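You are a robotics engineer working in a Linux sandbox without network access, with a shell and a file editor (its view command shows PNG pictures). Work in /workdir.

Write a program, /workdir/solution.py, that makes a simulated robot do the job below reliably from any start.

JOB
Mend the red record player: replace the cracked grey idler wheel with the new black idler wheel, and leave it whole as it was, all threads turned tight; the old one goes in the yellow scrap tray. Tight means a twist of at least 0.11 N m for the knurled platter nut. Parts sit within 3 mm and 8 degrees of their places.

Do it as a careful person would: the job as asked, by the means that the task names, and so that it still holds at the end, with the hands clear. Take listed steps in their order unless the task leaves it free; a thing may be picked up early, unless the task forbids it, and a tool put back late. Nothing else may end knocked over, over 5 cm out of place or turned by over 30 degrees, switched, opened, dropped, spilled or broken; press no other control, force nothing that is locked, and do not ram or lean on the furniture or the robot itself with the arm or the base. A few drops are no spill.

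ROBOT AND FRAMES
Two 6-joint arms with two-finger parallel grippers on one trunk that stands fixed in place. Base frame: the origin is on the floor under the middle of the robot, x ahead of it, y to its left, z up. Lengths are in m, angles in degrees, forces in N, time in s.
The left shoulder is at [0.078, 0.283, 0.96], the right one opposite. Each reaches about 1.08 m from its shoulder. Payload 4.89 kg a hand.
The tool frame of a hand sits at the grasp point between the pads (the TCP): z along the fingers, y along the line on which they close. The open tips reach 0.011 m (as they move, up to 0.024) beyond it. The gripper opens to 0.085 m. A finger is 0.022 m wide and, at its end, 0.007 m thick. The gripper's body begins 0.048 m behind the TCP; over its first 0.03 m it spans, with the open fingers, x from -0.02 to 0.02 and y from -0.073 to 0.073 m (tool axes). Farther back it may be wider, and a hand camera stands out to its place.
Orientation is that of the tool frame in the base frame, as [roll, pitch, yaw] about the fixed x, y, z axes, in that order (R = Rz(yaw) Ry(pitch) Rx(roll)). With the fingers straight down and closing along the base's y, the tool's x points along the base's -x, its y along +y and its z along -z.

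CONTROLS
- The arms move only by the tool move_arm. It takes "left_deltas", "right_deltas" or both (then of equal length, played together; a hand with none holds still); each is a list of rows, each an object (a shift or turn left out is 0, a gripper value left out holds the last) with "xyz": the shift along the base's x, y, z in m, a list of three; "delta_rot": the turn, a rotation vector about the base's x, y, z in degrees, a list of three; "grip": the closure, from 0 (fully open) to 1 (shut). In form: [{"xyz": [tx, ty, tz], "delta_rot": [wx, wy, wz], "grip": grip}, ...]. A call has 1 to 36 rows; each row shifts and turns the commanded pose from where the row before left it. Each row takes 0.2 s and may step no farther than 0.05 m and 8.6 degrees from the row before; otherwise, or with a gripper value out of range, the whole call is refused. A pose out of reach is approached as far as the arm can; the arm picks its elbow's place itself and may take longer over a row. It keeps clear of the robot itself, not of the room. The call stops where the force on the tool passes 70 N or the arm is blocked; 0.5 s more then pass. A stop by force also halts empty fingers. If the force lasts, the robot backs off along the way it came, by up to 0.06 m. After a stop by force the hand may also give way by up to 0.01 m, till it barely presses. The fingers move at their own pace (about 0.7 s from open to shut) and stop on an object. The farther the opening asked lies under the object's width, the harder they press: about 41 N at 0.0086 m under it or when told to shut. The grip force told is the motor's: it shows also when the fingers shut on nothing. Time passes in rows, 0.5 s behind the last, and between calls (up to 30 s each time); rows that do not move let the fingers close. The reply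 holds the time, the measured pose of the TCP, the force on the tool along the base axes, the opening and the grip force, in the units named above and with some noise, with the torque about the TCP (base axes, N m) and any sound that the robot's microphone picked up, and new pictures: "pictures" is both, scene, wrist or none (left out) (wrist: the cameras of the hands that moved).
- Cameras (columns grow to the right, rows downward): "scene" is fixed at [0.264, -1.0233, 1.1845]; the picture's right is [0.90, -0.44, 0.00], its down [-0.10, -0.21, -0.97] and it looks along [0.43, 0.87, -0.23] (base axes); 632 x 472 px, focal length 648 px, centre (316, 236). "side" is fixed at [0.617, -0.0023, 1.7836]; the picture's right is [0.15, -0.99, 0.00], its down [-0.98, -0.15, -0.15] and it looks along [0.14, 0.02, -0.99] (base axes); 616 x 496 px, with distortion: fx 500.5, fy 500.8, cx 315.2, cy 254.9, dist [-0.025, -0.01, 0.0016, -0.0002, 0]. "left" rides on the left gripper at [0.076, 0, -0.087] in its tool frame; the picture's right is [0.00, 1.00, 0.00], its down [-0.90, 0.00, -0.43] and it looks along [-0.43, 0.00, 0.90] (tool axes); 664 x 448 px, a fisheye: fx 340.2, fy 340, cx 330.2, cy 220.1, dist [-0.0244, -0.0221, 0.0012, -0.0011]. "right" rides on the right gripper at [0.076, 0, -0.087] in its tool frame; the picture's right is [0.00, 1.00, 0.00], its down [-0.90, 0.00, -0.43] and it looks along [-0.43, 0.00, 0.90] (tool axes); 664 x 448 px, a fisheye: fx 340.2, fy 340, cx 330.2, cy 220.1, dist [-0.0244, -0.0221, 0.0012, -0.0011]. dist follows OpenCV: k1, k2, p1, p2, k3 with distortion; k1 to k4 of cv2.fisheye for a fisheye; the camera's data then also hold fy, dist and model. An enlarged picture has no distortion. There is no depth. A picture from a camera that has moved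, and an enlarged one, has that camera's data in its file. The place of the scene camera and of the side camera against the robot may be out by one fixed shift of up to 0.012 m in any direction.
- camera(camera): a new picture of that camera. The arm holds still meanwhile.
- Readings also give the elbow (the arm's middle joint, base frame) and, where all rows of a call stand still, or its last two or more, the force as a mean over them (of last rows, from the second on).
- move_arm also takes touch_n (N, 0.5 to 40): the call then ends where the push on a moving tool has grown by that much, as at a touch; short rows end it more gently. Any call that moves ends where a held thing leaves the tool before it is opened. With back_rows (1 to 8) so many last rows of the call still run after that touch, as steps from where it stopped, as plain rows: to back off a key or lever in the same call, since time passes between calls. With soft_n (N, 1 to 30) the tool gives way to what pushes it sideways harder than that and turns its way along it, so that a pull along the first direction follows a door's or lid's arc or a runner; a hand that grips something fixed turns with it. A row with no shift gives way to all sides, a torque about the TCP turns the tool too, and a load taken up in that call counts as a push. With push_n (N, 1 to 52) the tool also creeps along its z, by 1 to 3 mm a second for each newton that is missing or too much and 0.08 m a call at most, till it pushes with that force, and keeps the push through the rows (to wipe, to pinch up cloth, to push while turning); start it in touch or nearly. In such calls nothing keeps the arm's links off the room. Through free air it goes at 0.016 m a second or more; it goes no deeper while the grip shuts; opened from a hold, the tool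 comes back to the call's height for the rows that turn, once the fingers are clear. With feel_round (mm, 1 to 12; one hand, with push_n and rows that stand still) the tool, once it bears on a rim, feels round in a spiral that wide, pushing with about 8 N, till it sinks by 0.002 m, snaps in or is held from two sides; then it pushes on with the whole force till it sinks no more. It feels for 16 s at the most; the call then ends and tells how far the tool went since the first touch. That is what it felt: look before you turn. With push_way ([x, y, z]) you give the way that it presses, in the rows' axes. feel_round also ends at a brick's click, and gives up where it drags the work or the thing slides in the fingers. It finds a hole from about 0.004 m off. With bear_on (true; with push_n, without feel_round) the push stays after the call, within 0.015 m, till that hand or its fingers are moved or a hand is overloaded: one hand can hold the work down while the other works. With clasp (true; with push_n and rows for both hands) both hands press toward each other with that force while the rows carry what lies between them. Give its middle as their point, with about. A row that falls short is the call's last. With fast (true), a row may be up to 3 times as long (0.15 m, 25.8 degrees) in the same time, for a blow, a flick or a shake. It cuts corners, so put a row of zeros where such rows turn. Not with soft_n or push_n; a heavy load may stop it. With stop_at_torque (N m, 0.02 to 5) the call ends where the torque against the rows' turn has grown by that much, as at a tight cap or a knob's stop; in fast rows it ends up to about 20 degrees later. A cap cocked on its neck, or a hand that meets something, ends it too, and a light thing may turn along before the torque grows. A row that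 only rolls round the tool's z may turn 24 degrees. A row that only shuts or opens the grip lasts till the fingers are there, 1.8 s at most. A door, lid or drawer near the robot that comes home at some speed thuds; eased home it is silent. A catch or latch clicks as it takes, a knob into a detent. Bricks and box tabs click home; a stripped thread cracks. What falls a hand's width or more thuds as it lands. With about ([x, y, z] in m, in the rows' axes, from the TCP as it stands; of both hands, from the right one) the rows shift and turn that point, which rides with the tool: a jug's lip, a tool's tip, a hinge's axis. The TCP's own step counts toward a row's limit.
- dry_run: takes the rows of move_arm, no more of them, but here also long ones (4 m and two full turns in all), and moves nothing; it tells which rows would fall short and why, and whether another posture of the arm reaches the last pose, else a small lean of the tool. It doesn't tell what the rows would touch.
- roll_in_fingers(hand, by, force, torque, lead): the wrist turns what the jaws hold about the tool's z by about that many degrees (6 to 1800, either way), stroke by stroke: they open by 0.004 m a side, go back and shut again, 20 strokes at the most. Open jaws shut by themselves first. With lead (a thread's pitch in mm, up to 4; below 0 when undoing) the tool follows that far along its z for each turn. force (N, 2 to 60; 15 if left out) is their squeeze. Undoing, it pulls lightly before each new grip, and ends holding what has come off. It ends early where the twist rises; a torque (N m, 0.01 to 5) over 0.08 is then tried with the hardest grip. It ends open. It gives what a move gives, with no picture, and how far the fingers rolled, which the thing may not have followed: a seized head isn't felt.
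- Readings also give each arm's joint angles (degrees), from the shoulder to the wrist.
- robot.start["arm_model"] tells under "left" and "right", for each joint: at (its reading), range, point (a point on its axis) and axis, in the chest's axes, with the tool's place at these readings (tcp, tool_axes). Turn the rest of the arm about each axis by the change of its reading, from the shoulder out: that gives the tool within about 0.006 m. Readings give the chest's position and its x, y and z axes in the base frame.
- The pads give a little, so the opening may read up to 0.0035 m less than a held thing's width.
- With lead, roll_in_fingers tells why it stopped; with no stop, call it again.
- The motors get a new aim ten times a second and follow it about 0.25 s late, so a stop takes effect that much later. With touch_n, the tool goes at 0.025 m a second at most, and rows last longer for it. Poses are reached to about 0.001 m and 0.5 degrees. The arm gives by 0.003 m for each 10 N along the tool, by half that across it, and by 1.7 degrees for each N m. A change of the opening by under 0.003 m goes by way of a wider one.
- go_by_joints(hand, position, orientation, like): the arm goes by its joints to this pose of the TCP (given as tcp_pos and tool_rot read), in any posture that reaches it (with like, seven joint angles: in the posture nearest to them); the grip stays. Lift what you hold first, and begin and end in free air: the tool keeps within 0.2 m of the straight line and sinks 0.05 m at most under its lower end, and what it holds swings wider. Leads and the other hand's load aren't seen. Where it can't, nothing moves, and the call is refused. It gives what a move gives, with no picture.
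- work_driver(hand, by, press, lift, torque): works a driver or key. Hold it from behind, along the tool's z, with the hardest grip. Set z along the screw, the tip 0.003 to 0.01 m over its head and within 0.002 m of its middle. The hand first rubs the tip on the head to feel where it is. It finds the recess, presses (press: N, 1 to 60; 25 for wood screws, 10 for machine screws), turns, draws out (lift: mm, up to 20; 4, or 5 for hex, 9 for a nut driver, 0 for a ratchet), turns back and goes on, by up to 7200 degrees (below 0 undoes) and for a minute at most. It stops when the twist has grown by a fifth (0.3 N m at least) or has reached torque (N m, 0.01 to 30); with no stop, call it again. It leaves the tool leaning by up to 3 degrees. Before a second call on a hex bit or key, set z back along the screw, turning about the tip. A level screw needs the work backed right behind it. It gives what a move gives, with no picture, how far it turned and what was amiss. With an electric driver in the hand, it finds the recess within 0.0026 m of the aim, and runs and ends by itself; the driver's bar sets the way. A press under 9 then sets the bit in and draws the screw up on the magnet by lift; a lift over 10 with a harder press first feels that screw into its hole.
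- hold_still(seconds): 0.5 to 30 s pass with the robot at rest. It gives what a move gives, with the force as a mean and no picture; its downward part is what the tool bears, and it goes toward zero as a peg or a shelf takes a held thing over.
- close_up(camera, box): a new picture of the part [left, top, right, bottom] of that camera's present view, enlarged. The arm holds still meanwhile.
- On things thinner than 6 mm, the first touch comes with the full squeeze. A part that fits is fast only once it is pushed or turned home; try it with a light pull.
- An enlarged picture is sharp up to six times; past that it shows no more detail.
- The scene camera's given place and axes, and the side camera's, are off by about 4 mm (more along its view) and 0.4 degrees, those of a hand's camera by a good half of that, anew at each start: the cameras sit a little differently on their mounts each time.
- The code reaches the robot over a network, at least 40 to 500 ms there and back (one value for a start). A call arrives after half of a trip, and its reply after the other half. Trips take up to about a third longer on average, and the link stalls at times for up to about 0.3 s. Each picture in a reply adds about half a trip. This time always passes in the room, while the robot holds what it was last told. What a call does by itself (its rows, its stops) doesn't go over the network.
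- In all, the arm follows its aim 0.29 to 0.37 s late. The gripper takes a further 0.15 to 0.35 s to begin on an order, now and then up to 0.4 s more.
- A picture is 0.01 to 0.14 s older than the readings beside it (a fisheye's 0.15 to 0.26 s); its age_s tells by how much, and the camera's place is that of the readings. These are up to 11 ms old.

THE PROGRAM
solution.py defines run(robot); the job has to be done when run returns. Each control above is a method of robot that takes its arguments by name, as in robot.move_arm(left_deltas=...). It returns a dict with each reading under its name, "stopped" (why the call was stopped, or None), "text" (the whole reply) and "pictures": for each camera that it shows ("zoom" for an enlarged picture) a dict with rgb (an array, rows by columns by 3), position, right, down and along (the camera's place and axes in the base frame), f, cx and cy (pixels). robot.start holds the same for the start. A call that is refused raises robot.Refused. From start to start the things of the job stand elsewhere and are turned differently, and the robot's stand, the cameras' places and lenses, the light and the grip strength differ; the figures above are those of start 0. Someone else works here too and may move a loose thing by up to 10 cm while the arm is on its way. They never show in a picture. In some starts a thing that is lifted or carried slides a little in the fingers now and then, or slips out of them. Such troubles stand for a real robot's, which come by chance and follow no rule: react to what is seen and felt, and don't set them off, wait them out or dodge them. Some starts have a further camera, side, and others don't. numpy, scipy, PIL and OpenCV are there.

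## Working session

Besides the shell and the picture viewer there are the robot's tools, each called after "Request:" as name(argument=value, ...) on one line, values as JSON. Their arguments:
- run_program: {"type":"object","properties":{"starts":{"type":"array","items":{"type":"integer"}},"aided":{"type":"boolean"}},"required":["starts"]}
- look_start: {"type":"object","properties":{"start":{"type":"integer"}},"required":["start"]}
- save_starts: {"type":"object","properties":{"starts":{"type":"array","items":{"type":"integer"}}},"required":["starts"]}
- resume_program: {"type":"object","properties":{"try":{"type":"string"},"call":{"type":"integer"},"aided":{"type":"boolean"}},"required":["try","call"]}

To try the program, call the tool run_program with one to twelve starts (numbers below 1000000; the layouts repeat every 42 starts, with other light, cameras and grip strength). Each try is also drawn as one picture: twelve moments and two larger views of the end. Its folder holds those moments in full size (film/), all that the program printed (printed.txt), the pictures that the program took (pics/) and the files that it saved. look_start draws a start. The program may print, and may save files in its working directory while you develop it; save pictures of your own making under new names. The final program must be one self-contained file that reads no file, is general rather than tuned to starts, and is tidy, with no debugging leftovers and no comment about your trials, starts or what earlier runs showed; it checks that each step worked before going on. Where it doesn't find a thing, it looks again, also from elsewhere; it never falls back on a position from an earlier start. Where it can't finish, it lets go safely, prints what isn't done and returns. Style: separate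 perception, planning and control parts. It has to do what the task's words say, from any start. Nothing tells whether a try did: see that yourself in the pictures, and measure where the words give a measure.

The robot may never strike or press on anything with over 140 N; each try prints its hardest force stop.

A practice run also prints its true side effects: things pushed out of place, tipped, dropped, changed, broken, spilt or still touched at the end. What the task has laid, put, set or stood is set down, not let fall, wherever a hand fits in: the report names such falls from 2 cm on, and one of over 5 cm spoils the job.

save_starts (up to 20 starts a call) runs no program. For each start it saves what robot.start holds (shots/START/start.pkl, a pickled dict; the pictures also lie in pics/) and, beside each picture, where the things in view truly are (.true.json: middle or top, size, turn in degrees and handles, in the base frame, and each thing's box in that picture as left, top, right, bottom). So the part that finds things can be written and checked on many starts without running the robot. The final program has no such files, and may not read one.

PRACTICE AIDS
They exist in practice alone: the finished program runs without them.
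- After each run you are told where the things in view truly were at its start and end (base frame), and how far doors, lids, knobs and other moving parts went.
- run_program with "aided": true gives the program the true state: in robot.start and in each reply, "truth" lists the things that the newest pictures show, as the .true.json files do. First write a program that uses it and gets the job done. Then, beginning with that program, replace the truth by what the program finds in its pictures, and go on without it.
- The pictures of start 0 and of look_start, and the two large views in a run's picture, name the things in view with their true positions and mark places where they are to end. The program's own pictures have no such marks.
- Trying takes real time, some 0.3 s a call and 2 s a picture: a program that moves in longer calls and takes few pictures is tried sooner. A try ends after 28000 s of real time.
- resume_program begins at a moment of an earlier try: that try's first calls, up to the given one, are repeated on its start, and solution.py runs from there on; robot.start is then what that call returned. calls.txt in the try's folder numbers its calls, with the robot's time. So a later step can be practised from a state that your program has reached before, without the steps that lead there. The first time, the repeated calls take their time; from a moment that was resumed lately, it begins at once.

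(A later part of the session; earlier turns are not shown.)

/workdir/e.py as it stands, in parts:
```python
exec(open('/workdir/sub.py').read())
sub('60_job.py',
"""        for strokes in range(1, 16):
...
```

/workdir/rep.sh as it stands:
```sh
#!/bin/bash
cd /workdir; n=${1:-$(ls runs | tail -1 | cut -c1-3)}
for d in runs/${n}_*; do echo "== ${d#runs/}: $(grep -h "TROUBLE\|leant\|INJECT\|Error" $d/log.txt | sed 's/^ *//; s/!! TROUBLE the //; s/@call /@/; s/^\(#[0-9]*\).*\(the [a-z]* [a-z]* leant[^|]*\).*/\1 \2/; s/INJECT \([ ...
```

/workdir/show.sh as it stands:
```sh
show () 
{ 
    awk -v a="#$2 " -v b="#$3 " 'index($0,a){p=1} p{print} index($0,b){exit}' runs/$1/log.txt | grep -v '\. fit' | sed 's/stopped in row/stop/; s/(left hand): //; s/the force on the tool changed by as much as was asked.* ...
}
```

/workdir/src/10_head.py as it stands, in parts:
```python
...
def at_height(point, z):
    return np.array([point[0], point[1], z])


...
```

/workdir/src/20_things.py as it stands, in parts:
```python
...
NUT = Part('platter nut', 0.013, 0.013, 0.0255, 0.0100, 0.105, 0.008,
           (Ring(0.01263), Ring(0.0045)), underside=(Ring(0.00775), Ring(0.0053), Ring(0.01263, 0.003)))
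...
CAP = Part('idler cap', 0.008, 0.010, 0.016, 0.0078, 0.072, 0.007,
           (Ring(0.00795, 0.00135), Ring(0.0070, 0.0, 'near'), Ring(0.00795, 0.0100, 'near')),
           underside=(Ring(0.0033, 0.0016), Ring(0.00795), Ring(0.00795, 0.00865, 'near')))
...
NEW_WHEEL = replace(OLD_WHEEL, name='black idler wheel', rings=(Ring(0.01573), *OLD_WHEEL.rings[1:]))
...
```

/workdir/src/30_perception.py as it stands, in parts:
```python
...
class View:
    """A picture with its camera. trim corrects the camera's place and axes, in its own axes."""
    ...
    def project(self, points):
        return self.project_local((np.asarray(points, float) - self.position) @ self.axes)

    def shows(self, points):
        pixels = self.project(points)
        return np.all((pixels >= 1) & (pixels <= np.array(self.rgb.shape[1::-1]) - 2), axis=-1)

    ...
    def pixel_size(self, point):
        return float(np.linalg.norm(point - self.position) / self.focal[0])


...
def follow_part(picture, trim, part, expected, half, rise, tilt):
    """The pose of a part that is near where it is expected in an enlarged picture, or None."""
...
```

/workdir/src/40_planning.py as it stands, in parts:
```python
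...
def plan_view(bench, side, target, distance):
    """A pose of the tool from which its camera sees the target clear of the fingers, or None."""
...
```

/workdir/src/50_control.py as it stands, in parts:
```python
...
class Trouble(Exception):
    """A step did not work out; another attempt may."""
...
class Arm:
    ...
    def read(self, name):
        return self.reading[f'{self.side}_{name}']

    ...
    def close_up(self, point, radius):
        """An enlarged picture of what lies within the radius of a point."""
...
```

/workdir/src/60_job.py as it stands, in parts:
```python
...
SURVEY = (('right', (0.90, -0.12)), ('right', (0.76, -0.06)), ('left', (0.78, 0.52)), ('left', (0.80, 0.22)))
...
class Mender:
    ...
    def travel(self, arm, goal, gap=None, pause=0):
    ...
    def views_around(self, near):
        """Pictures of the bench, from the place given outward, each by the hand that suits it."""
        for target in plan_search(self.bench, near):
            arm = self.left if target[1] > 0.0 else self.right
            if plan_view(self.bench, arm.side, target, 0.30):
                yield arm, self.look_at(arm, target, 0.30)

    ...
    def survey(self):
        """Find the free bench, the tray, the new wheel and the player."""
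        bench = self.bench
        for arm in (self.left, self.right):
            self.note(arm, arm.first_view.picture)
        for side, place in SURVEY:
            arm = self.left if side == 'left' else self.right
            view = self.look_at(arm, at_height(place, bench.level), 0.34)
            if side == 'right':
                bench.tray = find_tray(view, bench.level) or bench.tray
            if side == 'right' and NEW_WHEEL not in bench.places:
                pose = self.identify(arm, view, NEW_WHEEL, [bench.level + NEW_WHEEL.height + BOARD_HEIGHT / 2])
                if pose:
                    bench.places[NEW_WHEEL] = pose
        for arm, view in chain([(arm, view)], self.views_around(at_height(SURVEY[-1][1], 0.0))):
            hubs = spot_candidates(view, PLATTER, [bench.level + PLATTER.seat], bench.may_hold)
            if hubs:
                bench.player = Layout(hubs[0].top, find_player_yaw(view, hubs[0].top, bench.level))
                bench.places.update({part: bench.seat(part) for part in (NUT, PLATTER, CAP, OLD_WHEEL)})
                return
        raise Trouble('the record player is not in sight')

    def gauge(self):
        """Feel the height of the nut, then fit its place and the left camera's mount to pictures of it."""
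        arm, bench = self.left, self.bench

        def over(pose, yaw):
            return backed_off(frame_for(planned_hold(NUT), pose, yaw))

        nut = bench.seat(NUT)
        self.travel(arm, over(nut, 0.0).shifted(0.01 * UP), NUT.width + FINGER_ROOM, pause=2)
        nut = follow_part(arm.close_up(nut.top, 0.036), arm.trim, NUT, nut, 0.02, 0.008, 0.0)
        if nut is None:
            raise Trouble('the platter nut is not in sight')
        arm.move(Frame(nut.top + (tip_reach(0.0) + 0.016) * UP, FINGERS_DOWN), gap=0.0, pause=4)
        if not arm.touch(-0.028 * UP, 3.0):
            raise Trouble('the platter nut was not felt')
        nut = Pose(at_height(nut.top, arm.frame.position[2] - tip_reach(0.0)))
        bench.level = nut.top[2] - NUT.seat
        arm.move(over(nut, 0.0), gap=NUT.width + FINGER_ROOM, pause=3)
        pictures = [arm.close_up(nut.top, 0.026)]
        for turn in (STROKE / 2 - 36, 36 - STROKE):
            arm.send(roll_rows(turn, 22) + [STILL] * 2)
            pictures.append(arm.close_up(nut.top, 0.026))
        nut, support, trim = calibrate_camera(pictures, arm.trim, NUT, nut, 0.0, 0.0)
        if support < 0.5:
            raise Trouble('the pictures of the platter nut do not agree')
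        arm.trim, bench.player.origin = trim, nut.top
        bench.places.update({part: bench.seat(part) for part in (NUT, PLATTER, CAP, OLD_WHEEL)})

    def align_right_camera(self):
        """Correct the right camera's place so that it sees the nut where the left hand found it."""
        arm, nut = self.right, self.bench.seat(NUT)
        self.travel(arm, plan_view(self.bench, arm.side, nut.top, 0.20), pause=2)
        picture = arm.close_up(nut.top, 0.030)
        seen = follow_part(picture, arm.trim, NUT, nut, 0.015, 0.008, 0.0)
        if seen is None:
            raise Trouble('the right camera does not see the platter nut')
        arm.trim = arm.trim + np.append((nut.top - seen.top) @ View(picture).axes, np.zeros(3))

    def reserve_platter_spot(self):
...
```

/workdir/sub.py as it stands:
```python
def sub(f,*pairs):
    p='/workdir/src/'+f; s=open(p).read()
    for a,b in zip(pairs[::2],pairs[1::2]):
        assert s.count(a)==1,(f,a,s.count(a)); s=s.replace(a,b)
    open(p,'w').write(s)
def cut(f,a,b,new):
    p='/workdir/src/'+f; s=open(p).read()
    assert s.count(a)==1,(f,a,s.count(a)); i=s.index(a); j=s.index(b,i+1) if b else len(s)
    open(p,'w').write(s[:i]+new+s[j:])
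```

```bash
cd /workdir; cp -r src src_bak029; python3 - <<'E'
exec(open('/workdir/sub.py').read())
sub('60_job.py',
"""        for arm, view in chain([(arm, view)], self.views_around(at_height(SURVEY[-1][1], 0.0))):
            hubs""",
"""        self.locate_player(chain([(arm, view)], self.views_around(at_height(SURVEY[-1][1], 0.0))))

    def locate_player(self, views):
        \"\"\"Find the whole player by its platter and its deck in the first of these pictures that shows it.\"\"\"
        bench = self.bench
        for _, view in views:
            hubs""",
"""        if nut is None:
            raise Trouble('the platter nut is not in sight')
""",
"""        if nut is None:
            self.locate_player(self.views_around(bench.player.origin))
            raise Trouble('the platter nut is not in sight')
""",
"""        self.travel(arm, plan_view(self.bench, arm.side, nut.top, 0.20), pause=2)
        picture = arm.close_up(nut.top, 0.030)
        seen = follow_part(picture, arm.trim, NUT, nut, 0.015, 0.008, 0.0)
        if seen is None:
            raise Trouble('the right camera does not see the platter nut')
        arm.trim = arm.trim + np.append((nut.top - seen.top) @ View(picture).axes, np.zeros(3))
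""",
"""        for distance in (0.20, 0.17, 0.25):
            self.travel(arm, plan_view(self.bench, arm.side, nut.top, distance), pause=2)
            picture = arm.close_up(nut.top, 0.030)
            seen = follow_part(picture, arm.trim, NUT, nut, 0.015, 0.008, 0.0)
            if seen:
                arm.trim = arm.trim + np.append((nut.top - seen.top) @ View(picture).axes, np.zeros(3))
                return
        raise Trouble('the right camera does not see the platter nut')
""")
E
cat inj.sh inject.py; ./inj.sh 3 0.55 2 1 2 1 2
```

```text
#!/bin/bash
# inj.sh seed p nut platter cap old new
cd /workdir; ./build.sh; echo "SEED=$1; P_DROP=$2; LIMIT={'platter nut':$3,'platter':$4,'idler cap':$5,'grey idler wheel':$6,'black idler wheel':$7}" >> solution.py; cat inject.py >> solution.py; python -m py_compile solution.py


# ---- practice only: let parts go in mid-carry ----
_rng = [None]; _seen = {}
_send0 = Arm.send
def _send(self, rows, **o):
    if _rng[0] is None: _rng[0] = np.random.default_rng(int(abs(self.robot.start['left_contact_force'][0] * 1e3 + self.robot.start['pictures']['left']['rgb'].sum())) + SEED)
    r = _rng[0]
    if self.part and not o and len(rows) >= 7 and sum(np.linalg.norm(x.get('xyz', 0)) for x in rows) > 0.06 and _seen.get(self.part.name, 0) < LIMIT.get(self.part.name, 0) and r.random() < P_DROP:
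        _seen[self.part.name] = _seen.get(self.part.name, 0) + 1
        k = int(r.integers(1, len(rows) - 4)); rows = [dict(x) for x in rows[:k + 3]]
        rows[k].update(grip_row(self.part.width + 0.012))
        part = self.part; self.part = None; _send0(self, rows); self.part = part
        _p('INJECT', part.name, _s(self.held_pose))
        if 1:
            t = self.robot.camera(camera='scene').get('truth') or []
            for x in t:
                if x['name'].endswith({'platter': 'record platter', 'platter nut': 'nut', 'idler cap': 'cap'}.get(part.name, part.name)): _p('   LANDED', x['name'], x.get('centre'), x.get('foot_top_z'))
        return _send0(self, [grip_row(0.0)])
    return _send0(self, rows, **o)
Arm.send = _send
unused: [] long lines: [] lines 1476
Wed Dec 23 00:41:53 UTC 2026
```

Request:
run_program(starts=[1,3,4,7,9,13,16,20,22,25,28,31], aided=true)

```text
start 1: the program ran to its end; ended at 939 s after 488 calls; force stops 0; side effects: none; picture: runs/030_start1/film.png
truly, at the start (base frame, m): red record player middle [0.843, 0.26, 0.78], turned -122.0 degrees; black idler wheel middle [1.005, -0.012, 0.743], turned 112.0 degrees; record platter middle [0.86, 0.287, 0.802], turned -122.0 degrees; knurled platter nut middle [0.86, 0.287, 0.828], turned -122.0 degrees; player scrap top [0.768, -0.034, 0.734], turned -86.0 degrees
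truly, at the end (base frame, m): red record player middle [0.843, 0.26, 0.78], turned -122.0 degrees; black idler wheel middle [0.803, 0.274, 0.787], turned 135.0 degrees; record platter middle [0.86, 0.288, 0.802], turned -123.0 degrees; knurled platter nut middle [0.728, 0.339, 0.742], turned -40.0 degrees; cracked grey idler wheel middle [0.768, -0.037, 0.738], turned -118.0 degrees; player scrap top [0.768, -0.034, 0.734], turned -86.0 degrees
Stopped: the platter nut is not in sight. Not done: start the platter nut on its thread; turn the platter nut tight.

start 3: the program ran to its end; ended at 600 s after 285 calls; force stops 0; side effects: none; picture: runs/030_start3/film.png
truly, at the start (base frame, m): red record player middle [0.761, 0.161, 0.78], turned -91.0 degrees; black idler wheel middle [0.931, -0.001, 0.734], turned -121.0 degrees; record platter middle [0.761, 0.193, 0.802], turned -91.0 degrees; knurled platter nut middle [0.761, 0.193, 0.828], turned -91.0 degrees; player scrap top [0.731, -0.072, 0.734], turned -106.0 degrees; yellow scrap tray middle [0.731, -0.072, 0.744], turned -106.0 degrees; new spares board middle [0.894, -0.146, 0.734], turned -86.0 degrees
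truly, at the end (base frame, m): red record player middle [0.761, 0.161, 0.78], turned -91.0 degrees; black idler wheel middle [0.72, 0.152, 0.787], turned -128.0 degrees; record platter middle [0.762, 0.193, 0.802], turned -92.0 degrees; white idler cap middle [0.72, 0.152, 0.797], turned -83.0 degrees; knurled platter nut middle [0.762, 0.193, 0.828], turned 50.0 degrees; cracked grey idler wheel middle [0.732, -0.071, 0.738], turned -162.0 degrees; player scrap top [0.731, -0.072, 0.734], turned -106.0 degrees

start 4: the program ran to its end; ended at 493 s after 276 calls; force stops 0; side effects: none; picture: runs/030_start4/film.png
truly, at the start (base frame, m): red record player middle [0.891, 0.138, 0.78], turned -78.0 degrees; black idler wheel middle [0.9, -0.249, 0.743], turned 135.0 degrees; record platter middle [0.885, 0.169, 0.802], turned -78.0 degrees; knurled platter nut middle [0.885, 0.169, 0.828], turned -78.0 degrees; player scrap top [0.756, -0.15, 0.734], turned -104.0 degrees; yellow scrap tray middle [0.756, -0.15, 0.744], turned -104.0 degrees; new spares board middle [0.951, -0.186, 0.734], turned -91.0 degrees
truly, at the end (base frame, m): red record player middle [0.891, 0.138, 0.78], turned -78.0 degrees; black idler wheel middle [0.831, -0.114, 0.751], turned 121.0 degrees; record platter middle [0.885, 0.169, 0.802], turned -78.0 degrees; knurled platter nut middle [0.885, 0.169, 0.828], turned -78.0 degrees; player scrap top [0.755, -0.149, 0.734], turned -104.0 degrees; yellow scrap tray middle [0.755, -0.149, 0.744], turned -104.0 degrees
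Stopped: the black idler wheel is not in sight. Not done: bring the black idler wheel near; take off the platter nut; take off the platter; take off the idler cap; lay the grey idler wheel in the scrap tray; put on the black idler wheel; press on the idler cap; put on the platter; start the platter nut on its thread; turn the platter nut tight.

start 7: the program ran to its end; ended at 740 s after 332 calls; force stops 0; side effects: none; picture: runs/030_start7/film.png
truly, at the start (base frame, m): red record player middle [0.851, 0.225, 0.78], turned -110.0 degrees; black idler wheel middle [0.901, -0.147, 0.743], turned 121.0 degrees; record platter middle [0.862, 0.255, 0.802], turned -110.0 degrees; knurled platter nut middle [0.862, 0.255, 0.828], turned -110.0 degrees; player scrap top [0.749, -0.105, 0.734], turned -108.0 degrees; yellow scrap tray middle [0.749, -0.105, 0.744], turned -108.0 degrees
truly, at the end (base frame, m): red record player middle [0.851, 0.225, 0.78], turned -110.0 degrees; black idler wheel middle [0.809, 0.23, 0.787], turned -139.0 degrees; record platter middle [0.861, 0.255, 0.802], turned -110.0 degrees; white idler cap middle [0.809, 0.231, 0.797], turned -77.0 degrees; knurled platter nut middle [0.862, 0.255, 0.828], turned 34.0 degrees; cracked grey idler wheel middle [0.752, -0.107, 0.738], turned -127.0 degrees; player scrap top [0.749, -0.105, 0.734], turned -108.0 degrees

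start 9: the program ran to its end; ended at 748 s after 339 calls; force stops 0; side effects: none; picture: runs/030_start9/film.png
truly, at the start (base frame, m): red record player middle [0.809, 0.158, 0.78], turned -124.0 degrees; black idler wheel middle [0.855, -0.193, 0.743], turned -100.0 degrees; record platter middle [0.827, 0.184, 0.802], turned -124.0 degrees; knurled platter nut middle [0.827, 0.184, 0.828], turned -124.0 degrees; player scrap top [0.708, -0.129, 0.734], turned -117.0 degrees; yellow scrap tray middle [0.708, -0.129, 0.744], turned -117.0 degrees
truly, at the end (base frame, m): red record player middle [0.809, 0.158, 0.78], turned -124.0 degrees; black idler wheel middle [0.769, 0.173, 0.787], turned 1.0 degrees; record platter middle [0.827, 0.184, 0.802], turned -131.0 degrees; knurled platter nut middle [0.827, 0.184, 0.828], turned 74.0 degrees; cracked grey idler wheel middle [0.71, -0.13, 0.738], turned 124.0 degrees; player scrap top [0.708, -0.129, 0.734], turned -117.0 degrees; yellow scrap tray middle [0.708, -0.129, 0.744], turned -117.0 degrees

start 13: the program ran to its end; ended at 532 s after 252 calls; force stops 0; side effects: none; picture: runs/030_start13/film.png
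truly, at the start (base frame, m): red record player middle [0.829, 0.147, 0.78], turned -44.0 degrees; black idler wheel middle [0.998, -0.153, 0.734], turned -66.0 degrees; record platter middle [0.806, 0.169, 0.802], turned -44.0 degrees; knurled platter nut middle [0.806, 0.169, 0.828], turned -44.0 degrees; player scrap top [0.738, -0.171, 0.734], turned -113.0 degrees; yellow scrap tray middle [0.738, -0.171, 0.744], turned -113.0 degrees
truly, at the end (base frame, m): red record player middle [0.83, 0.147, 0.78], turned -44.0 degrees; black idler wheel middle [0.808, 0.11, 0.787], turned -67.0 degrees; record platter middle [0.807, 0.169, 0.802], turned -44.0 degrees; white idler cap middle [0.808, 0.111, 0.797], turned -44.0 degrees; knurled platter nut middle [0.806, 0.169, 0.828], turned 107.0 degrees; cracked grey idler wheel middle [0.742, -0.173, 0.738], turned 150.0 degrees; player scrap top [0.739, -0.172, 0.734], turned -113.0 degrees; yellow scrap tray middle [0.739, -0.172, 0.744], turned -113.0 degrees

start 16: the program ran to its end; ended at 565 s after 277 calls; force stops 0; side effects: none; picture: runs/030_start16/film.png
truly, at the start (base frame, m): red record player middle [0.841, 0.184, 0.78], turned -119.0 degrees; black idler wheel middle [1.006, -0.066, 0.734], turned 141.0 degrees; record platter middle [0.857, 0.212, 0.802], turned -119.0 degrees; knurled platter nut middle [0.857, 0.212, 0.828], turned -119.0 degrees; player scrap top [0.749, -0.146, 0.734], turned -94.0 degrees; yellow scrap tray middle [0.749, -0.146, 0.744], turned -94.0 degrees; new spares board middle [0.884, -0.142, 0.734], turned -91.0 degrees
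truly, at the end (base frame, m): red record player middle [0.841, 0.185, 0.78], turned -119.0 degrees; black idler wheel middle [0.8, 0.196, 0.787], turned 107.0 degrees; record platter middle [0.856, 0.212, 0.802], turned -119.0 degrees; white idler cap middle [0.8, 0.197, 0.797], turned -119.0 degrees; knurled platter nut middle [0.856, 0.212, 0.828], turned 35.0 degrees; cracked grey idler wheel middle [0.752, -0.148, 0.738], turned -129.0 degrees; player scrap top [0.749, -0.146, 0.734], turned -94.0 degrees; yellow scrap tray middle [0.749, -0.146, 0.744], turned -94.0 degrees

start 20: the program ran to its end; ended at 797 s after 382 calls; force stops 0; side effects: none; picture: runs/030_start20/film.png
truly, at the start (base frame, m): red record player middle [0.923, 0.154, 0.78], turned -88.0 degrees; black idler wheel middle [0.932, -0.186, 0.743], turned 159.0 degrees; record platter middle [0.922, 0.186, 0.802], turned -88.0 degrees; knurled platter nut middle [0.922, 0.186, 0.828], turned -88.0 degrees; player scrap top [0.788, -0.081, 0.734], turned -95.0 degrees; yellow scrap tray middle [0.788, -0.081, 0.744], turned -95.0 degrees
truly, at the end (base frame, m): red record player middle [0.923, 0.155, 0.78], turned -88.0 degrees; black idler wheel middle [0.882, 0.144, 0.787], turned -68.0 degrees; record platter middle [0.921, 0.187, 0.802], turned -88.0 degrees; knurled platter nut middle [0.922, 0.187, 0.828], turned 41.0 degrees; cracked grey idler wheel middle [0.792, -0.085, 0.738], turned 138.0 degrees; player scrap top [0.79, -0.082, 0.734], turned -96.0 degrees

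start 22: the program ran to its end; ended at 749 s after 369 calls; force stops 0; side effects: none; picture: runs/030_start22/film.png
truly, at the start (base frame, m): red record player middle [0.822, 0.179, 0.78], turned -157.0 degrees; black idler wheel middle [0.89, -0.156, 0.743], turned -173.0 degrees; record platter middle [0.852, 0.191, 0.802], turned -157.0 degrees; knurled platter nut middle [0.852, 0.191, 0.828], turned -157.0 degrees; player scrap top [0.741, -0.181, 0.734], turned -98.0 degrees; yellow scrap tray middle [0.741, -0.181, 0.744], turned -98.0 degrees; new spares board middle [0.9, -0.118, 0.734], turned -88.0 degrees
truly, at the end (base frame, m): red record player middle [0.822, 0.179, 0.78], turned -157.0 degrees; black idler wheel middle [0.799, -0.072, 0.734], turned -165.0 degrees; record platter middle [0.852, 0.191, 0.802], turned -157.0 degrees; knurled platter nut middle [0.876, 0.063, 0.742], turned -55.0 degrees; player scrap top [0.741, -0.181, 0.734], turned -98.0 degrees; yellow scrap tray middle [0.741, -0.181, 0.744], turned -98.0 degrees
Stopped: the platter nut is not in sight. Not done: take off the platter nut; take off the platter; take off the idler cap; lay the grey idler wheel in the scrap tray; put on the black idler wheel; press on the idler cap; put on the platter; start the platter nut on its thread; turn the platter nut tight.

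start 25: the program ran to its end; ended at 593 s after 273 calls; force stops 0; side effects: none; picture: runs/030_start25/film.png
truly, at the start (base frame, m): red record player middle [0.909, 0.255, 0.78], turned -63.0 degrees; black idler wheel middle [0.923, -0.083, 0.743], turned -80.0 degrees; record platter middle [0.894, 0.283, 0.802], turned -63.0 degrees; knurled platter nut middle [0.894, 0.283, 0.828], turned -63.0 degrees; player scrap top [0.763, -0.073, 0.734], turned -74.0 degrees; yellow scrap tray middle [0.763, -0.073, 0.744], turned -74.0 degrees
truly, at the end (base frame, m): red record player middle [0.909, 0.255, 0.78], turned -63.0 degrees; black idler wheel middle [0.876, 0.227, 0.787], turned 53.0 degrees; record platter middle [0.894, 0.283, 0.802], turned -63.0 degrees; white idler cap middle [0.876, 0.227, 0.797], turned -59.0 degrees; knurled platter nut middle [0.894, 0.283, 0.828], turned 56.0 degrees; cracked grey idler wheel middle [0.766, -0.077, 0.738], turned 167.0 degrees; player scrap top [0.763, -0.074, 0.734], turned -74.0 degrees

start 28: the program ran to its end; ended at 989 s after 457 calls; force stops 0; side effects: none; picture: runs/030_start28/film.png
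truly, at the start (base frame, m): red record player middle [0.759, 0.15, 0.78], turned -89.0 degrees; black idler wheel middle [0.915, -0.048, 0.734], turned -11.0 degrees; record platter middle [0.758, 0.182, 0.802], turned -89.0 degrees; knurled platter nut middle [0.758, 0.182, 0.828], turned -89.0 degrees; player scrap top [0.707, -0.168, 0.734], turned -97.0 degrees; yellow scrap tray middle [0.707, -0.168, 0.744], turned -97.0 degrees; new spares board middle [0.888, -0.196, 0.734], turned -120.0 degrees
truly, at the end (base frame, m): red record player middle [0.759, 0.15, 0.78], turned -89.0 degrees; black idler wheel middle [0.832, -0.048, 0.734], turned -10.0 degrees; record platter middle [0.762, 0.397, 0.748], turned -89.0 degrees; white idler cap middle [0.747, 0.087, 0.786], turned -57.0 degrees; knurled platter nut middle [0.918, 0.181, 0.736], turned -108.0 degrees; cracked grey idler wheel middle [0.717, 0.141, 0.787], turned -89.0 degrees; player scrap top [0.707, -0.168, 0.734], turned -97.0 degrees; yellow scrap tray middle [0.707, -0.168, 0.744], turned -97.0 degrees
Stopped: the idler cap is not in sight. Not done: take off the idler cap; lay the grey idler wheel in the scrap tray; put on the black idler wheel; press on the idler cap; put on the platter; start the platter nut on its thread; turn the platter nut tight.

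start 31: the program ran to its end; ended at 1068 s after 484 calls; force stops 0; side effects: player keeper on the floor; picture: runs/030_start31/film.png
truly, at the start (base frame, m): red record player middle [0.831, 0.109, 0.78], turned -92.0 degrees; black idler wheel middle [0.871, -0.207, 0.743], turned 165.0 degrees; record platter middle [0.832, 0.141, 0.802], turned -92.0 degrees; knurled platter nut middle [0.832, 0.141, 0.828], turned -92.0 degrees; player scrap top [0.733, -0.22, 0.734], turned -112.0 degrees; yellow scrap tray middle [0.733, -0.22, 0.744], turned -112.0 degrees
truly, at the end (base frame, m): red record player middle [0.83, 0.109, 0.78], turned -92.0 degrees; black idler wheel middle [0.776, -0.119, 0.734], turned 174.0 degrees; record platter middle [0.835, 0.349, 0.748], turned -93.0 degrees; knurled platter nut middle [0.679, 0.156, 0.736], turned 1.0 degrees; cracked grey idler wheel middle [0.789, 0.101, 0.787], turned -92.0 degrees; player scrap top [0.732, -0.22, 0.734], turned -113.0 degrees; yellow scrap tray middle [0.732, -0.22, 0.744], turned -113.0 degrees
Stopped: the idler cap is not in sight. Not done: take off the idler cap; lay the grey idler wheel in the scrap tray; put on the black idler wheel; press on the idler cap; put on the platter; start the platter nut on its thread; turn the platter nut tight.
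```

```bash
cd /workdir; ./rep.sh 030; grep . runs/030_*/printed.txt
```

```text
== 030_start1: [black idler wheel];black idler wheel slipped out of the fingers @32;[platter nut];platter nut slipped out of the fingers @84;platter slipped out of the fingers @105;[platter];platter slipped out of the fingers @117;[grey idler wheel];grey idler wheel slipped out of the fingers @150;[platter nut];platter nut slipped out of the fingers @216;platter nut slipped out of the fingers @227;platter nut is not in sight @290;platter nut is not in sight @356;platter nut is not in sight @421;platter nut is not in sight @486;
== 030_start13: [black idler wheel];black idler wheel slipped out of the fingers @32;[platter];platter slipped out of the fingers @94;[grey idler wheel];grey idler wheel slipped out of the fingers @127;grey idler wheel is not where it was @136;
== 030_start16: [platter];platter slipped out of the fingers @90;[idler cap];idler cap slipped out of the fingers @113;[black idler wheel];black idler wheel slipped out of the fingers @150;[black idler wheel];black idler wheel slipped out of the fingers @163;[idler cap];idler cap slipped out of the fingers @191;
== 030_start20: [platter nut];platter nut slipped out of the fingers @80;[idler cap];idler cap slipped out of the fingers @113;[idler cap];idler cap slipped out of the fingers @126;idler cap lay upside down @153;[grey idler wheel];grey idler wheel slipped out of the fingers @172;fingers met something beside the grey idler wheel @184;fingers have no room round the grey idler wheel @187;[black idler wheel];black idler wheel slipped out of the fingers @221;[black idler wheel];black idler wheel slipped out of the fingers @236;[platter];platter slipped out of the fingers @295;[platter nut];platter nut slipped out of the fingers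 @322;
== 030_start22: [platter nut];platter nut slipped out of the fingers @80;[platter nut];platter nut slipped out of the fingers @93;platter nut is not in sight @163;platter nut is not in sight @231;platter nut is not in sight @299;platter nut is not in sight @367;
== 030_start25: black idler wheel is not where it was @26;[black idler wheel];black idler wheel slipped out of the fingers @38;[grey idler wheel];grey idler wheel slipped out of the fingers @122;[black idler wheel];black idler wheel slipped out of the fingers @151;[idler cap];idler cap slipped out of the fingers @176;[platter];platter slipped out of the fingers @202;
== 030_start28: [idler cap];idler cap slipped out of the fingers @100;idler cap is not in sight @171;idler cap is not in sight @242;idler cap is not in sight @313;idler cap is not in sight @384;idler cap is not in sight @455;
== 030_start3: [idler cap];idler cap slipped out of the fingers @99;idler cap lies where no hand can take it @104;[idler cap];idler cap slipped out of the fingers @135;[grey idler wheel];grey idler wheel slipped out of the fingers @160;[platter];platter slipped out of the fingers @214;
== 030_start31: [black idler wheel];black idler wheel slipped out of the fingers @32;[platter nut];platter nut slipped out of the fingers @93;[platter];platter slipped out of the fingers @116;[idler cap];idler cap slipped out of the fingers @138;idler cap is not in sight @208;idler cap is not in sight @277;idler cap is not in sight @345;idler cap is not in sight @412;idler cap is not in sight @482;
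== 030_start4: [black idler wheel];black idler wheel slipped out of the fingers @32;black idler wheel is not in sight @84;black idler wheel is not in sight @128;black idler wheel is not in sight @178;black idler wheel is not in sight @225;black idler wheel is not in sight @274;
== 030_start7: [black idler wheel];black idler wheel slipped out of the fingers @31;[platter];platter slipped out of the fingers @102;[idler cap];idler cap slipped out of the fingers @124;[idler cap];idler cap slipped out of the fingers @137;idler cap slipped out of the fingers @161;idler cap lay upside down @188;[grey idler wheel];grey idler wheel slipped out of the fingers @207;[black idler wheel];black idler wheel slipped out of the fingers @235;
== 030_start9: [platter];platter slipped out of the fingers @90;[idler cap];idler cap slipped out of the fingers @112;[grey idler wheel];grey idler wheel slipped out of the fingers @135;[black idler wheel];black idler wheel slipped out of the fingers @164;[black idler wheel];black idler wheel slipped out of the fingers @179;[idler cap];idler cap slipped out of the fingers @204;[platter nut];platter nut slipped out of the fingers @242;[platter nut];platter nut slipped out of the fingers @255;platter nut lay upside down @282;
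runs/030_start1/printed.txt:Stopped: the platter nut is not in sight. Not done: start the platter nut on its thread; turn the platter nut tight.
runs/030_start22/printed.txt:Stopped: the platter nut is not in sight. Not done: take off the platter nut; take off the platter; take off the idler cap; lay the grey idler wheel in the scrap tray; put on the black idler wheel; press on the idler cap; put on the platter; start the platter nut on its thread; turn the platter nut tight.
runs/030_start28/printed.txt:Stopped: the idler cap is not in sight. Not done: take off the idler cap; lay the grey idler wheel in the scrap tray; put on the black idler wheel; press on the idler cap; put on the platter; start the platter nut on its thread; turn the platter nut tight.
runs/030_start31/printed.txt:Stopped: the idler cap is not in sight. Not done: take off the idler cap; lay the grey idler wheel in the scrap tray; put on the black idler wheel; press on the idler cap; put on the platter; start the platter nut on its thread; turn the platter nut tight.
runs/030_start4/printed.txt:Stopped: the black idler wheel is not in sight. Not done: bring the black idler wheel near; take off the platter nut; take off the platter; take off the idler cap; lay the grey idler wheel in the scrap tray; put on the black idler wheel; press on the idler cap; put on the platter; start the platter nut on its thread; turn the platter nut tight.
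```

```bash
cd /workdir; wc -l src/* | tail -1; . ./show.sh; show 030_start1 225 240 170 | head -60; ls runs/030_start1/pics | grep png | tr '\n' ' ' | cut -c1-1500; cat t_looks.py mont.py; cat runs/030_start1/pics/$(ls runs/030_start1/pics | grep left.json | tail -1)
```

```text
 1476 total
    #225 t449 l 6 {'touch_n': 4.0} F[737.2 352.1 755.8] y-32 t0 f [-0.5, 0.7, 0.3] tz 0.0 gap 39.6  
   = approach P[737.9 351.2 742.7] t0.0
   #226 t450 l 2  F[737.2 352.  755.9] y-32 t0 f [0.3, 0.1, -0.4] tz -0.04 gap 25.4  
  = pick P[737.9 351.2 742.7] t0.0
 > lower_onto_post 144 0.01
  #227 t452 l 35  F[738.6 350.8 858.8] y-31 t0 f [1.0, -0.2, 0.3] tz 0.0 gap 0.0 stop 9 the held thing left the tool
  !! TROUBLE the platter nut slipped out of the fingers @call 227
> free_hands
 #228 t454 l 1  F[738.3 350.1 859.7] y-32 t0 f [0.1, -0.6, -0.8] tz -0.03 gap 14.0  
 #229 t455 l 2  F[737.  351.3 880. ] y-31 t0 f [-0.3, 0.3, 0.1] tz -0.02 gap 14.0  
> start_nut
 > take platter nut
  > bring_within_reach platter nut
   > search platter nut
    > look_at left [739.5 350.3 729.7] 0.3
     #230 t458 l 9  F[757.3 347.5 937.4] y-6 t0 f [0.4, 1.5, -0.4] tz 0.03 gap 85.3  
     #231 camera {'camera': 'left'}
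    = look_at .
    > identify left . platter nut [0.7472, 0.7937, 0.8297]
     = spot_candidates [P[726.3 335.8 747.2] t0.0, P[868.3 111.8 747.2] t0.0, P[844.3 410.8 747.2] t0.0]
     #232 close_up {'camera': 'left', 'box': [279, 90, 346, 157]}
        T knurled platter nut [0.728, 0.339, 0.742] [0.725, 0.76]
     = recognise_part None
     #233 close_up {'camera': 'left', 'box': [108, 251, 168, 311]}
     = recognise_part None
     #234 close_up {'camera': 'left', 'box': [377, 210, 437, 270]}
     = recognise_part None
    > look_at left [720.  400.  729.7] 0.3
     #235 t466 l 7  F[737.3 399.8 936.6] y-2 t0 f [0.4, 0.9, -0.2] tz 0.0 gap 85.3  
     #236 camera {'camera': 'left'}
    = look_at .
    > identify left . platter nut [0.7472, 0.7937, 0.8297]
     = spot_candidates [P[747.8 220.7 747.2] t0.0, P[725.8 334.7 747.2] t0.0, P[869.8 106.7 747.2] t0.0]
     #237 close_up {'camera': 'left', 'box': [115, 152, 175, 212]}
     = recognise_part None
     #238 close_up {'camera': 'left', 'box': [221, 117, 286, 182]}
        T knurled platter nut [0.728, 0.339, 0.742] [0.725, 0.76]
     = recognise_part None
     #239 close_up {'camera': 'left', 'box': [69, 251, 129, 311]}
     = recognise_part None
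    > look_at left [720.  200.  729.7] 0.3
     #240 t475 l 10  F[734.9 194.6 938.2] y-19 t0 f [-0.2, -0.1, 0.4] tz 0.02 gap 85.3  
000_left.png 000_right.png 000_scene.png 000_side.png 004_right.png 005_zoom.png 007_right.png 010_left.png 014_left.png 016_zoom.png 021_zoom.png 024_zoom.png 026_zoom.png 030_zoom.png 034_zoom.png 040_scene.png 047_left.png 048_zoom.png 052_zoom.png 108_scene.png 113_left.png 114_zoom.png 117_zoom.png 127_zoom.png 136_left.png 137_zoom.png 140_zoom.png 145_scene.png 150_left.png 151_zoom.png 153_zoom.png 164_zoom.png 175_zoom.png 182_scene.png 187_left.png 188_zoom.png 190_zoom.png 196_left.png 203_left.png 204_zoom.png 206_zoom.png 211_zoom.png 219_zoom.png 221_zoom.png 227_zoom.png 233_zoom.png 235_zoom.png 241_zoom.png 246_zoom.png 248_zoom.png 254_scene.png 259_left.png 260_zoom.png 262_zoom.png 271_left.png 272_zoom.png 273_zoom.png 274_zoom.png 276_left.png 277_zoom.png 278_zoom.png 279_zoom.png 281_left.png 282_zoom.png 283_zoom.png 284_zoom.png 287_left.png 288_zoom.png 289_zoom.png 290_zoom.png 292_left.png 293_zoom.png 294_zoom.png 295_zoom.png 297_left.png 298_zoom.png 300_zoom.png 301_zoom.png 304_left.png 305_zoom.png 306_zoom.png 307_zoom.png 309_right.png 310_zoom.png 311_zoom.png 312_zoom.png 315_right.png 316_zoom.png 317_zoom.png 318_zoom.png 320_right.png 321_zoom.png 322_zoom.png 323_zoom.png 325_right.png 326_zoom.png 327_zoom.png 328_zoom.png 331_right.png 332_zoom.png 334_right.png 337_left.png 338_zoom.png 339_zoom.png 340_zoom.png 342_left.png 343_zoom.png 344_zoom.png 345_zoom.png 348_left.png 349_zoom.png 350_zoom.png 351_zoom.png 353_left.png 354
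import pickle,glob,sys,cv2,numpy as np
src=''.join(open(f).read() for f in sorted(glob.glob('/workdir/src/*.py')))
exec(src)
np.set_printoptions(precision=1, suppress=True, linewidth=220)
PARTS={p.name:p for p in (NUT,PLATTER,CAP,OLD_WHEEL,NEW_WHEEL)}
def looks(run):
    L=pickle.load(open(f'/workdir/runs/{run}/looks.pkl','rb'))
    for l in L:
        l['pic']['rgb']=cv2.imdecode(l['pic']['rgb'],1); l['run']=run
    return L
if __name__=='__main__':
    ims=[]
    for run in sys.argv[1:]:
        for l in looks(run):
            print(run,l['fn'],l['call'],l['part'],l['pic']['rgb'].shape,l['result'] and l['result'][0]*1000)
            im=cv2.resize(l['pic']['rgb'][...,::-1].copy(),(300,300))
            cv2.putText(im,f"{l['call']} {l['fn'][:6]}",(3,15),0,0.5,(0,255,255))
            ims.append(im)
    while len(ims)%6: ims.append(ims[0]*0)
    cv2.imwrite('m.png',np.vstack([np.hstack(ims[i:i+6]) for i in range(0,len(ims),6)]))
import sys,cv2,numpy as np
# usage: mont.py out cols scale files...
out,cols,sc=sys.argv[1],int(sys.argv[2]),float(sys.argv[3]); fs=sys.argv[4:]
ims=[]
for f in fs:
    im=cv2.imread(f); im=cv2.resize(im,None,fx=sc,fy=sc,interpolation=cv2.INTER_AREA if sc<1 else cv2.INTER_CUBIC)
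    cv2.putText(im,'/'.join(f.split('/')[-3:]).replace('/pics','').replace('.png','')[-34:],(4,14),0,0.45,(0,255,255),1); ims.append(im)
H=max(i.shape[0] for i in ims); W=max(i.shape[1] for i in ims)
rows=(len(ims)+cols-1)//cols; M=np.zeros((rows*H,cols*W,3),np.uint8)
for k,i in enumerate(ims): M[k//cols*H:k//cols*H+i.shape[0],k%cols*W:k%cols*W+i.shape[1]]=i
cv2.imwrite(out,M)
{"position": [0.8449, 0.5751, 1.0103], "right": [-0.1937, 0.981, 0.0011], "down": [0.8007, 0.1575, 0.578], "along": [0.5669, 0.1129, -0.816], "f": 340.2, "cx": 330.2, "cy": 220.1, "fy": 340.0, "dist": [-0.0244, -0.0221, 0.0012, -0.0011], "model": "fisheye", "age_s": 0.24}
```

```bash
cd /workdir; cat > t_rimpics.py <<'E'
from t_looks import *
import json,os
from PIL import Image
CASES={'030_start1':(NUT,[0.728,0.339,0.742],271),'030_start22':(NUT,[0.876,0.063,0.742],100),'030_start4':(NEW_WHEEL,[0.831,-0.114,0.751],42),'030_start28':(CAP,[0.747,0.087,0.786],125),'027_start12':(CAP,[0.667,0.495,0.738],265)}
def load(f):
    p=json.load(open(f[:-4]+'.json')); p['rgb']=np.array(Image.open(f).convert('RGB')); return p
if __name__=='__main__':
    rows=[]
    for run,(part,c,first) in CASES.items():
        ims=[]
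        for f in sorted(glob.glob(f'runs/{run}/pics/*.png')):
            if int(os.path.basename(f)[:3])<first or 'scene' in f: continue
            v=View(load(f))
            if not v.shows(np.array(c)): continue
            px=v.project(np.array(c)); h=0.04/v.pixel_size(np.array(c))
            M=np.array([[120/h,0,120-px[0]*120/h],[0,120/h,120-px[1]*120/h]])
            im=cv2.warpAffine(v.rgb,M,(240,240),flags=cv2.INTER_CUBIC)[...,::-1].copy()
            cv2.putText(im,run[:3]+run[9:]+' '+os.path.basename(f)[:-4],(2,12),0,0.45,(0,255,255)); ims.append(im)
            if len(ims)==6: break
        while len(ims)<6: ims.append(np.zeros((240,240,3),np.uint8))
        rows.append(np.hstack(ims))
    cv2.imwrite('m.png',np.vstack(rows))
E
python3 t_rimpics.py
```

```text
(no output)
```

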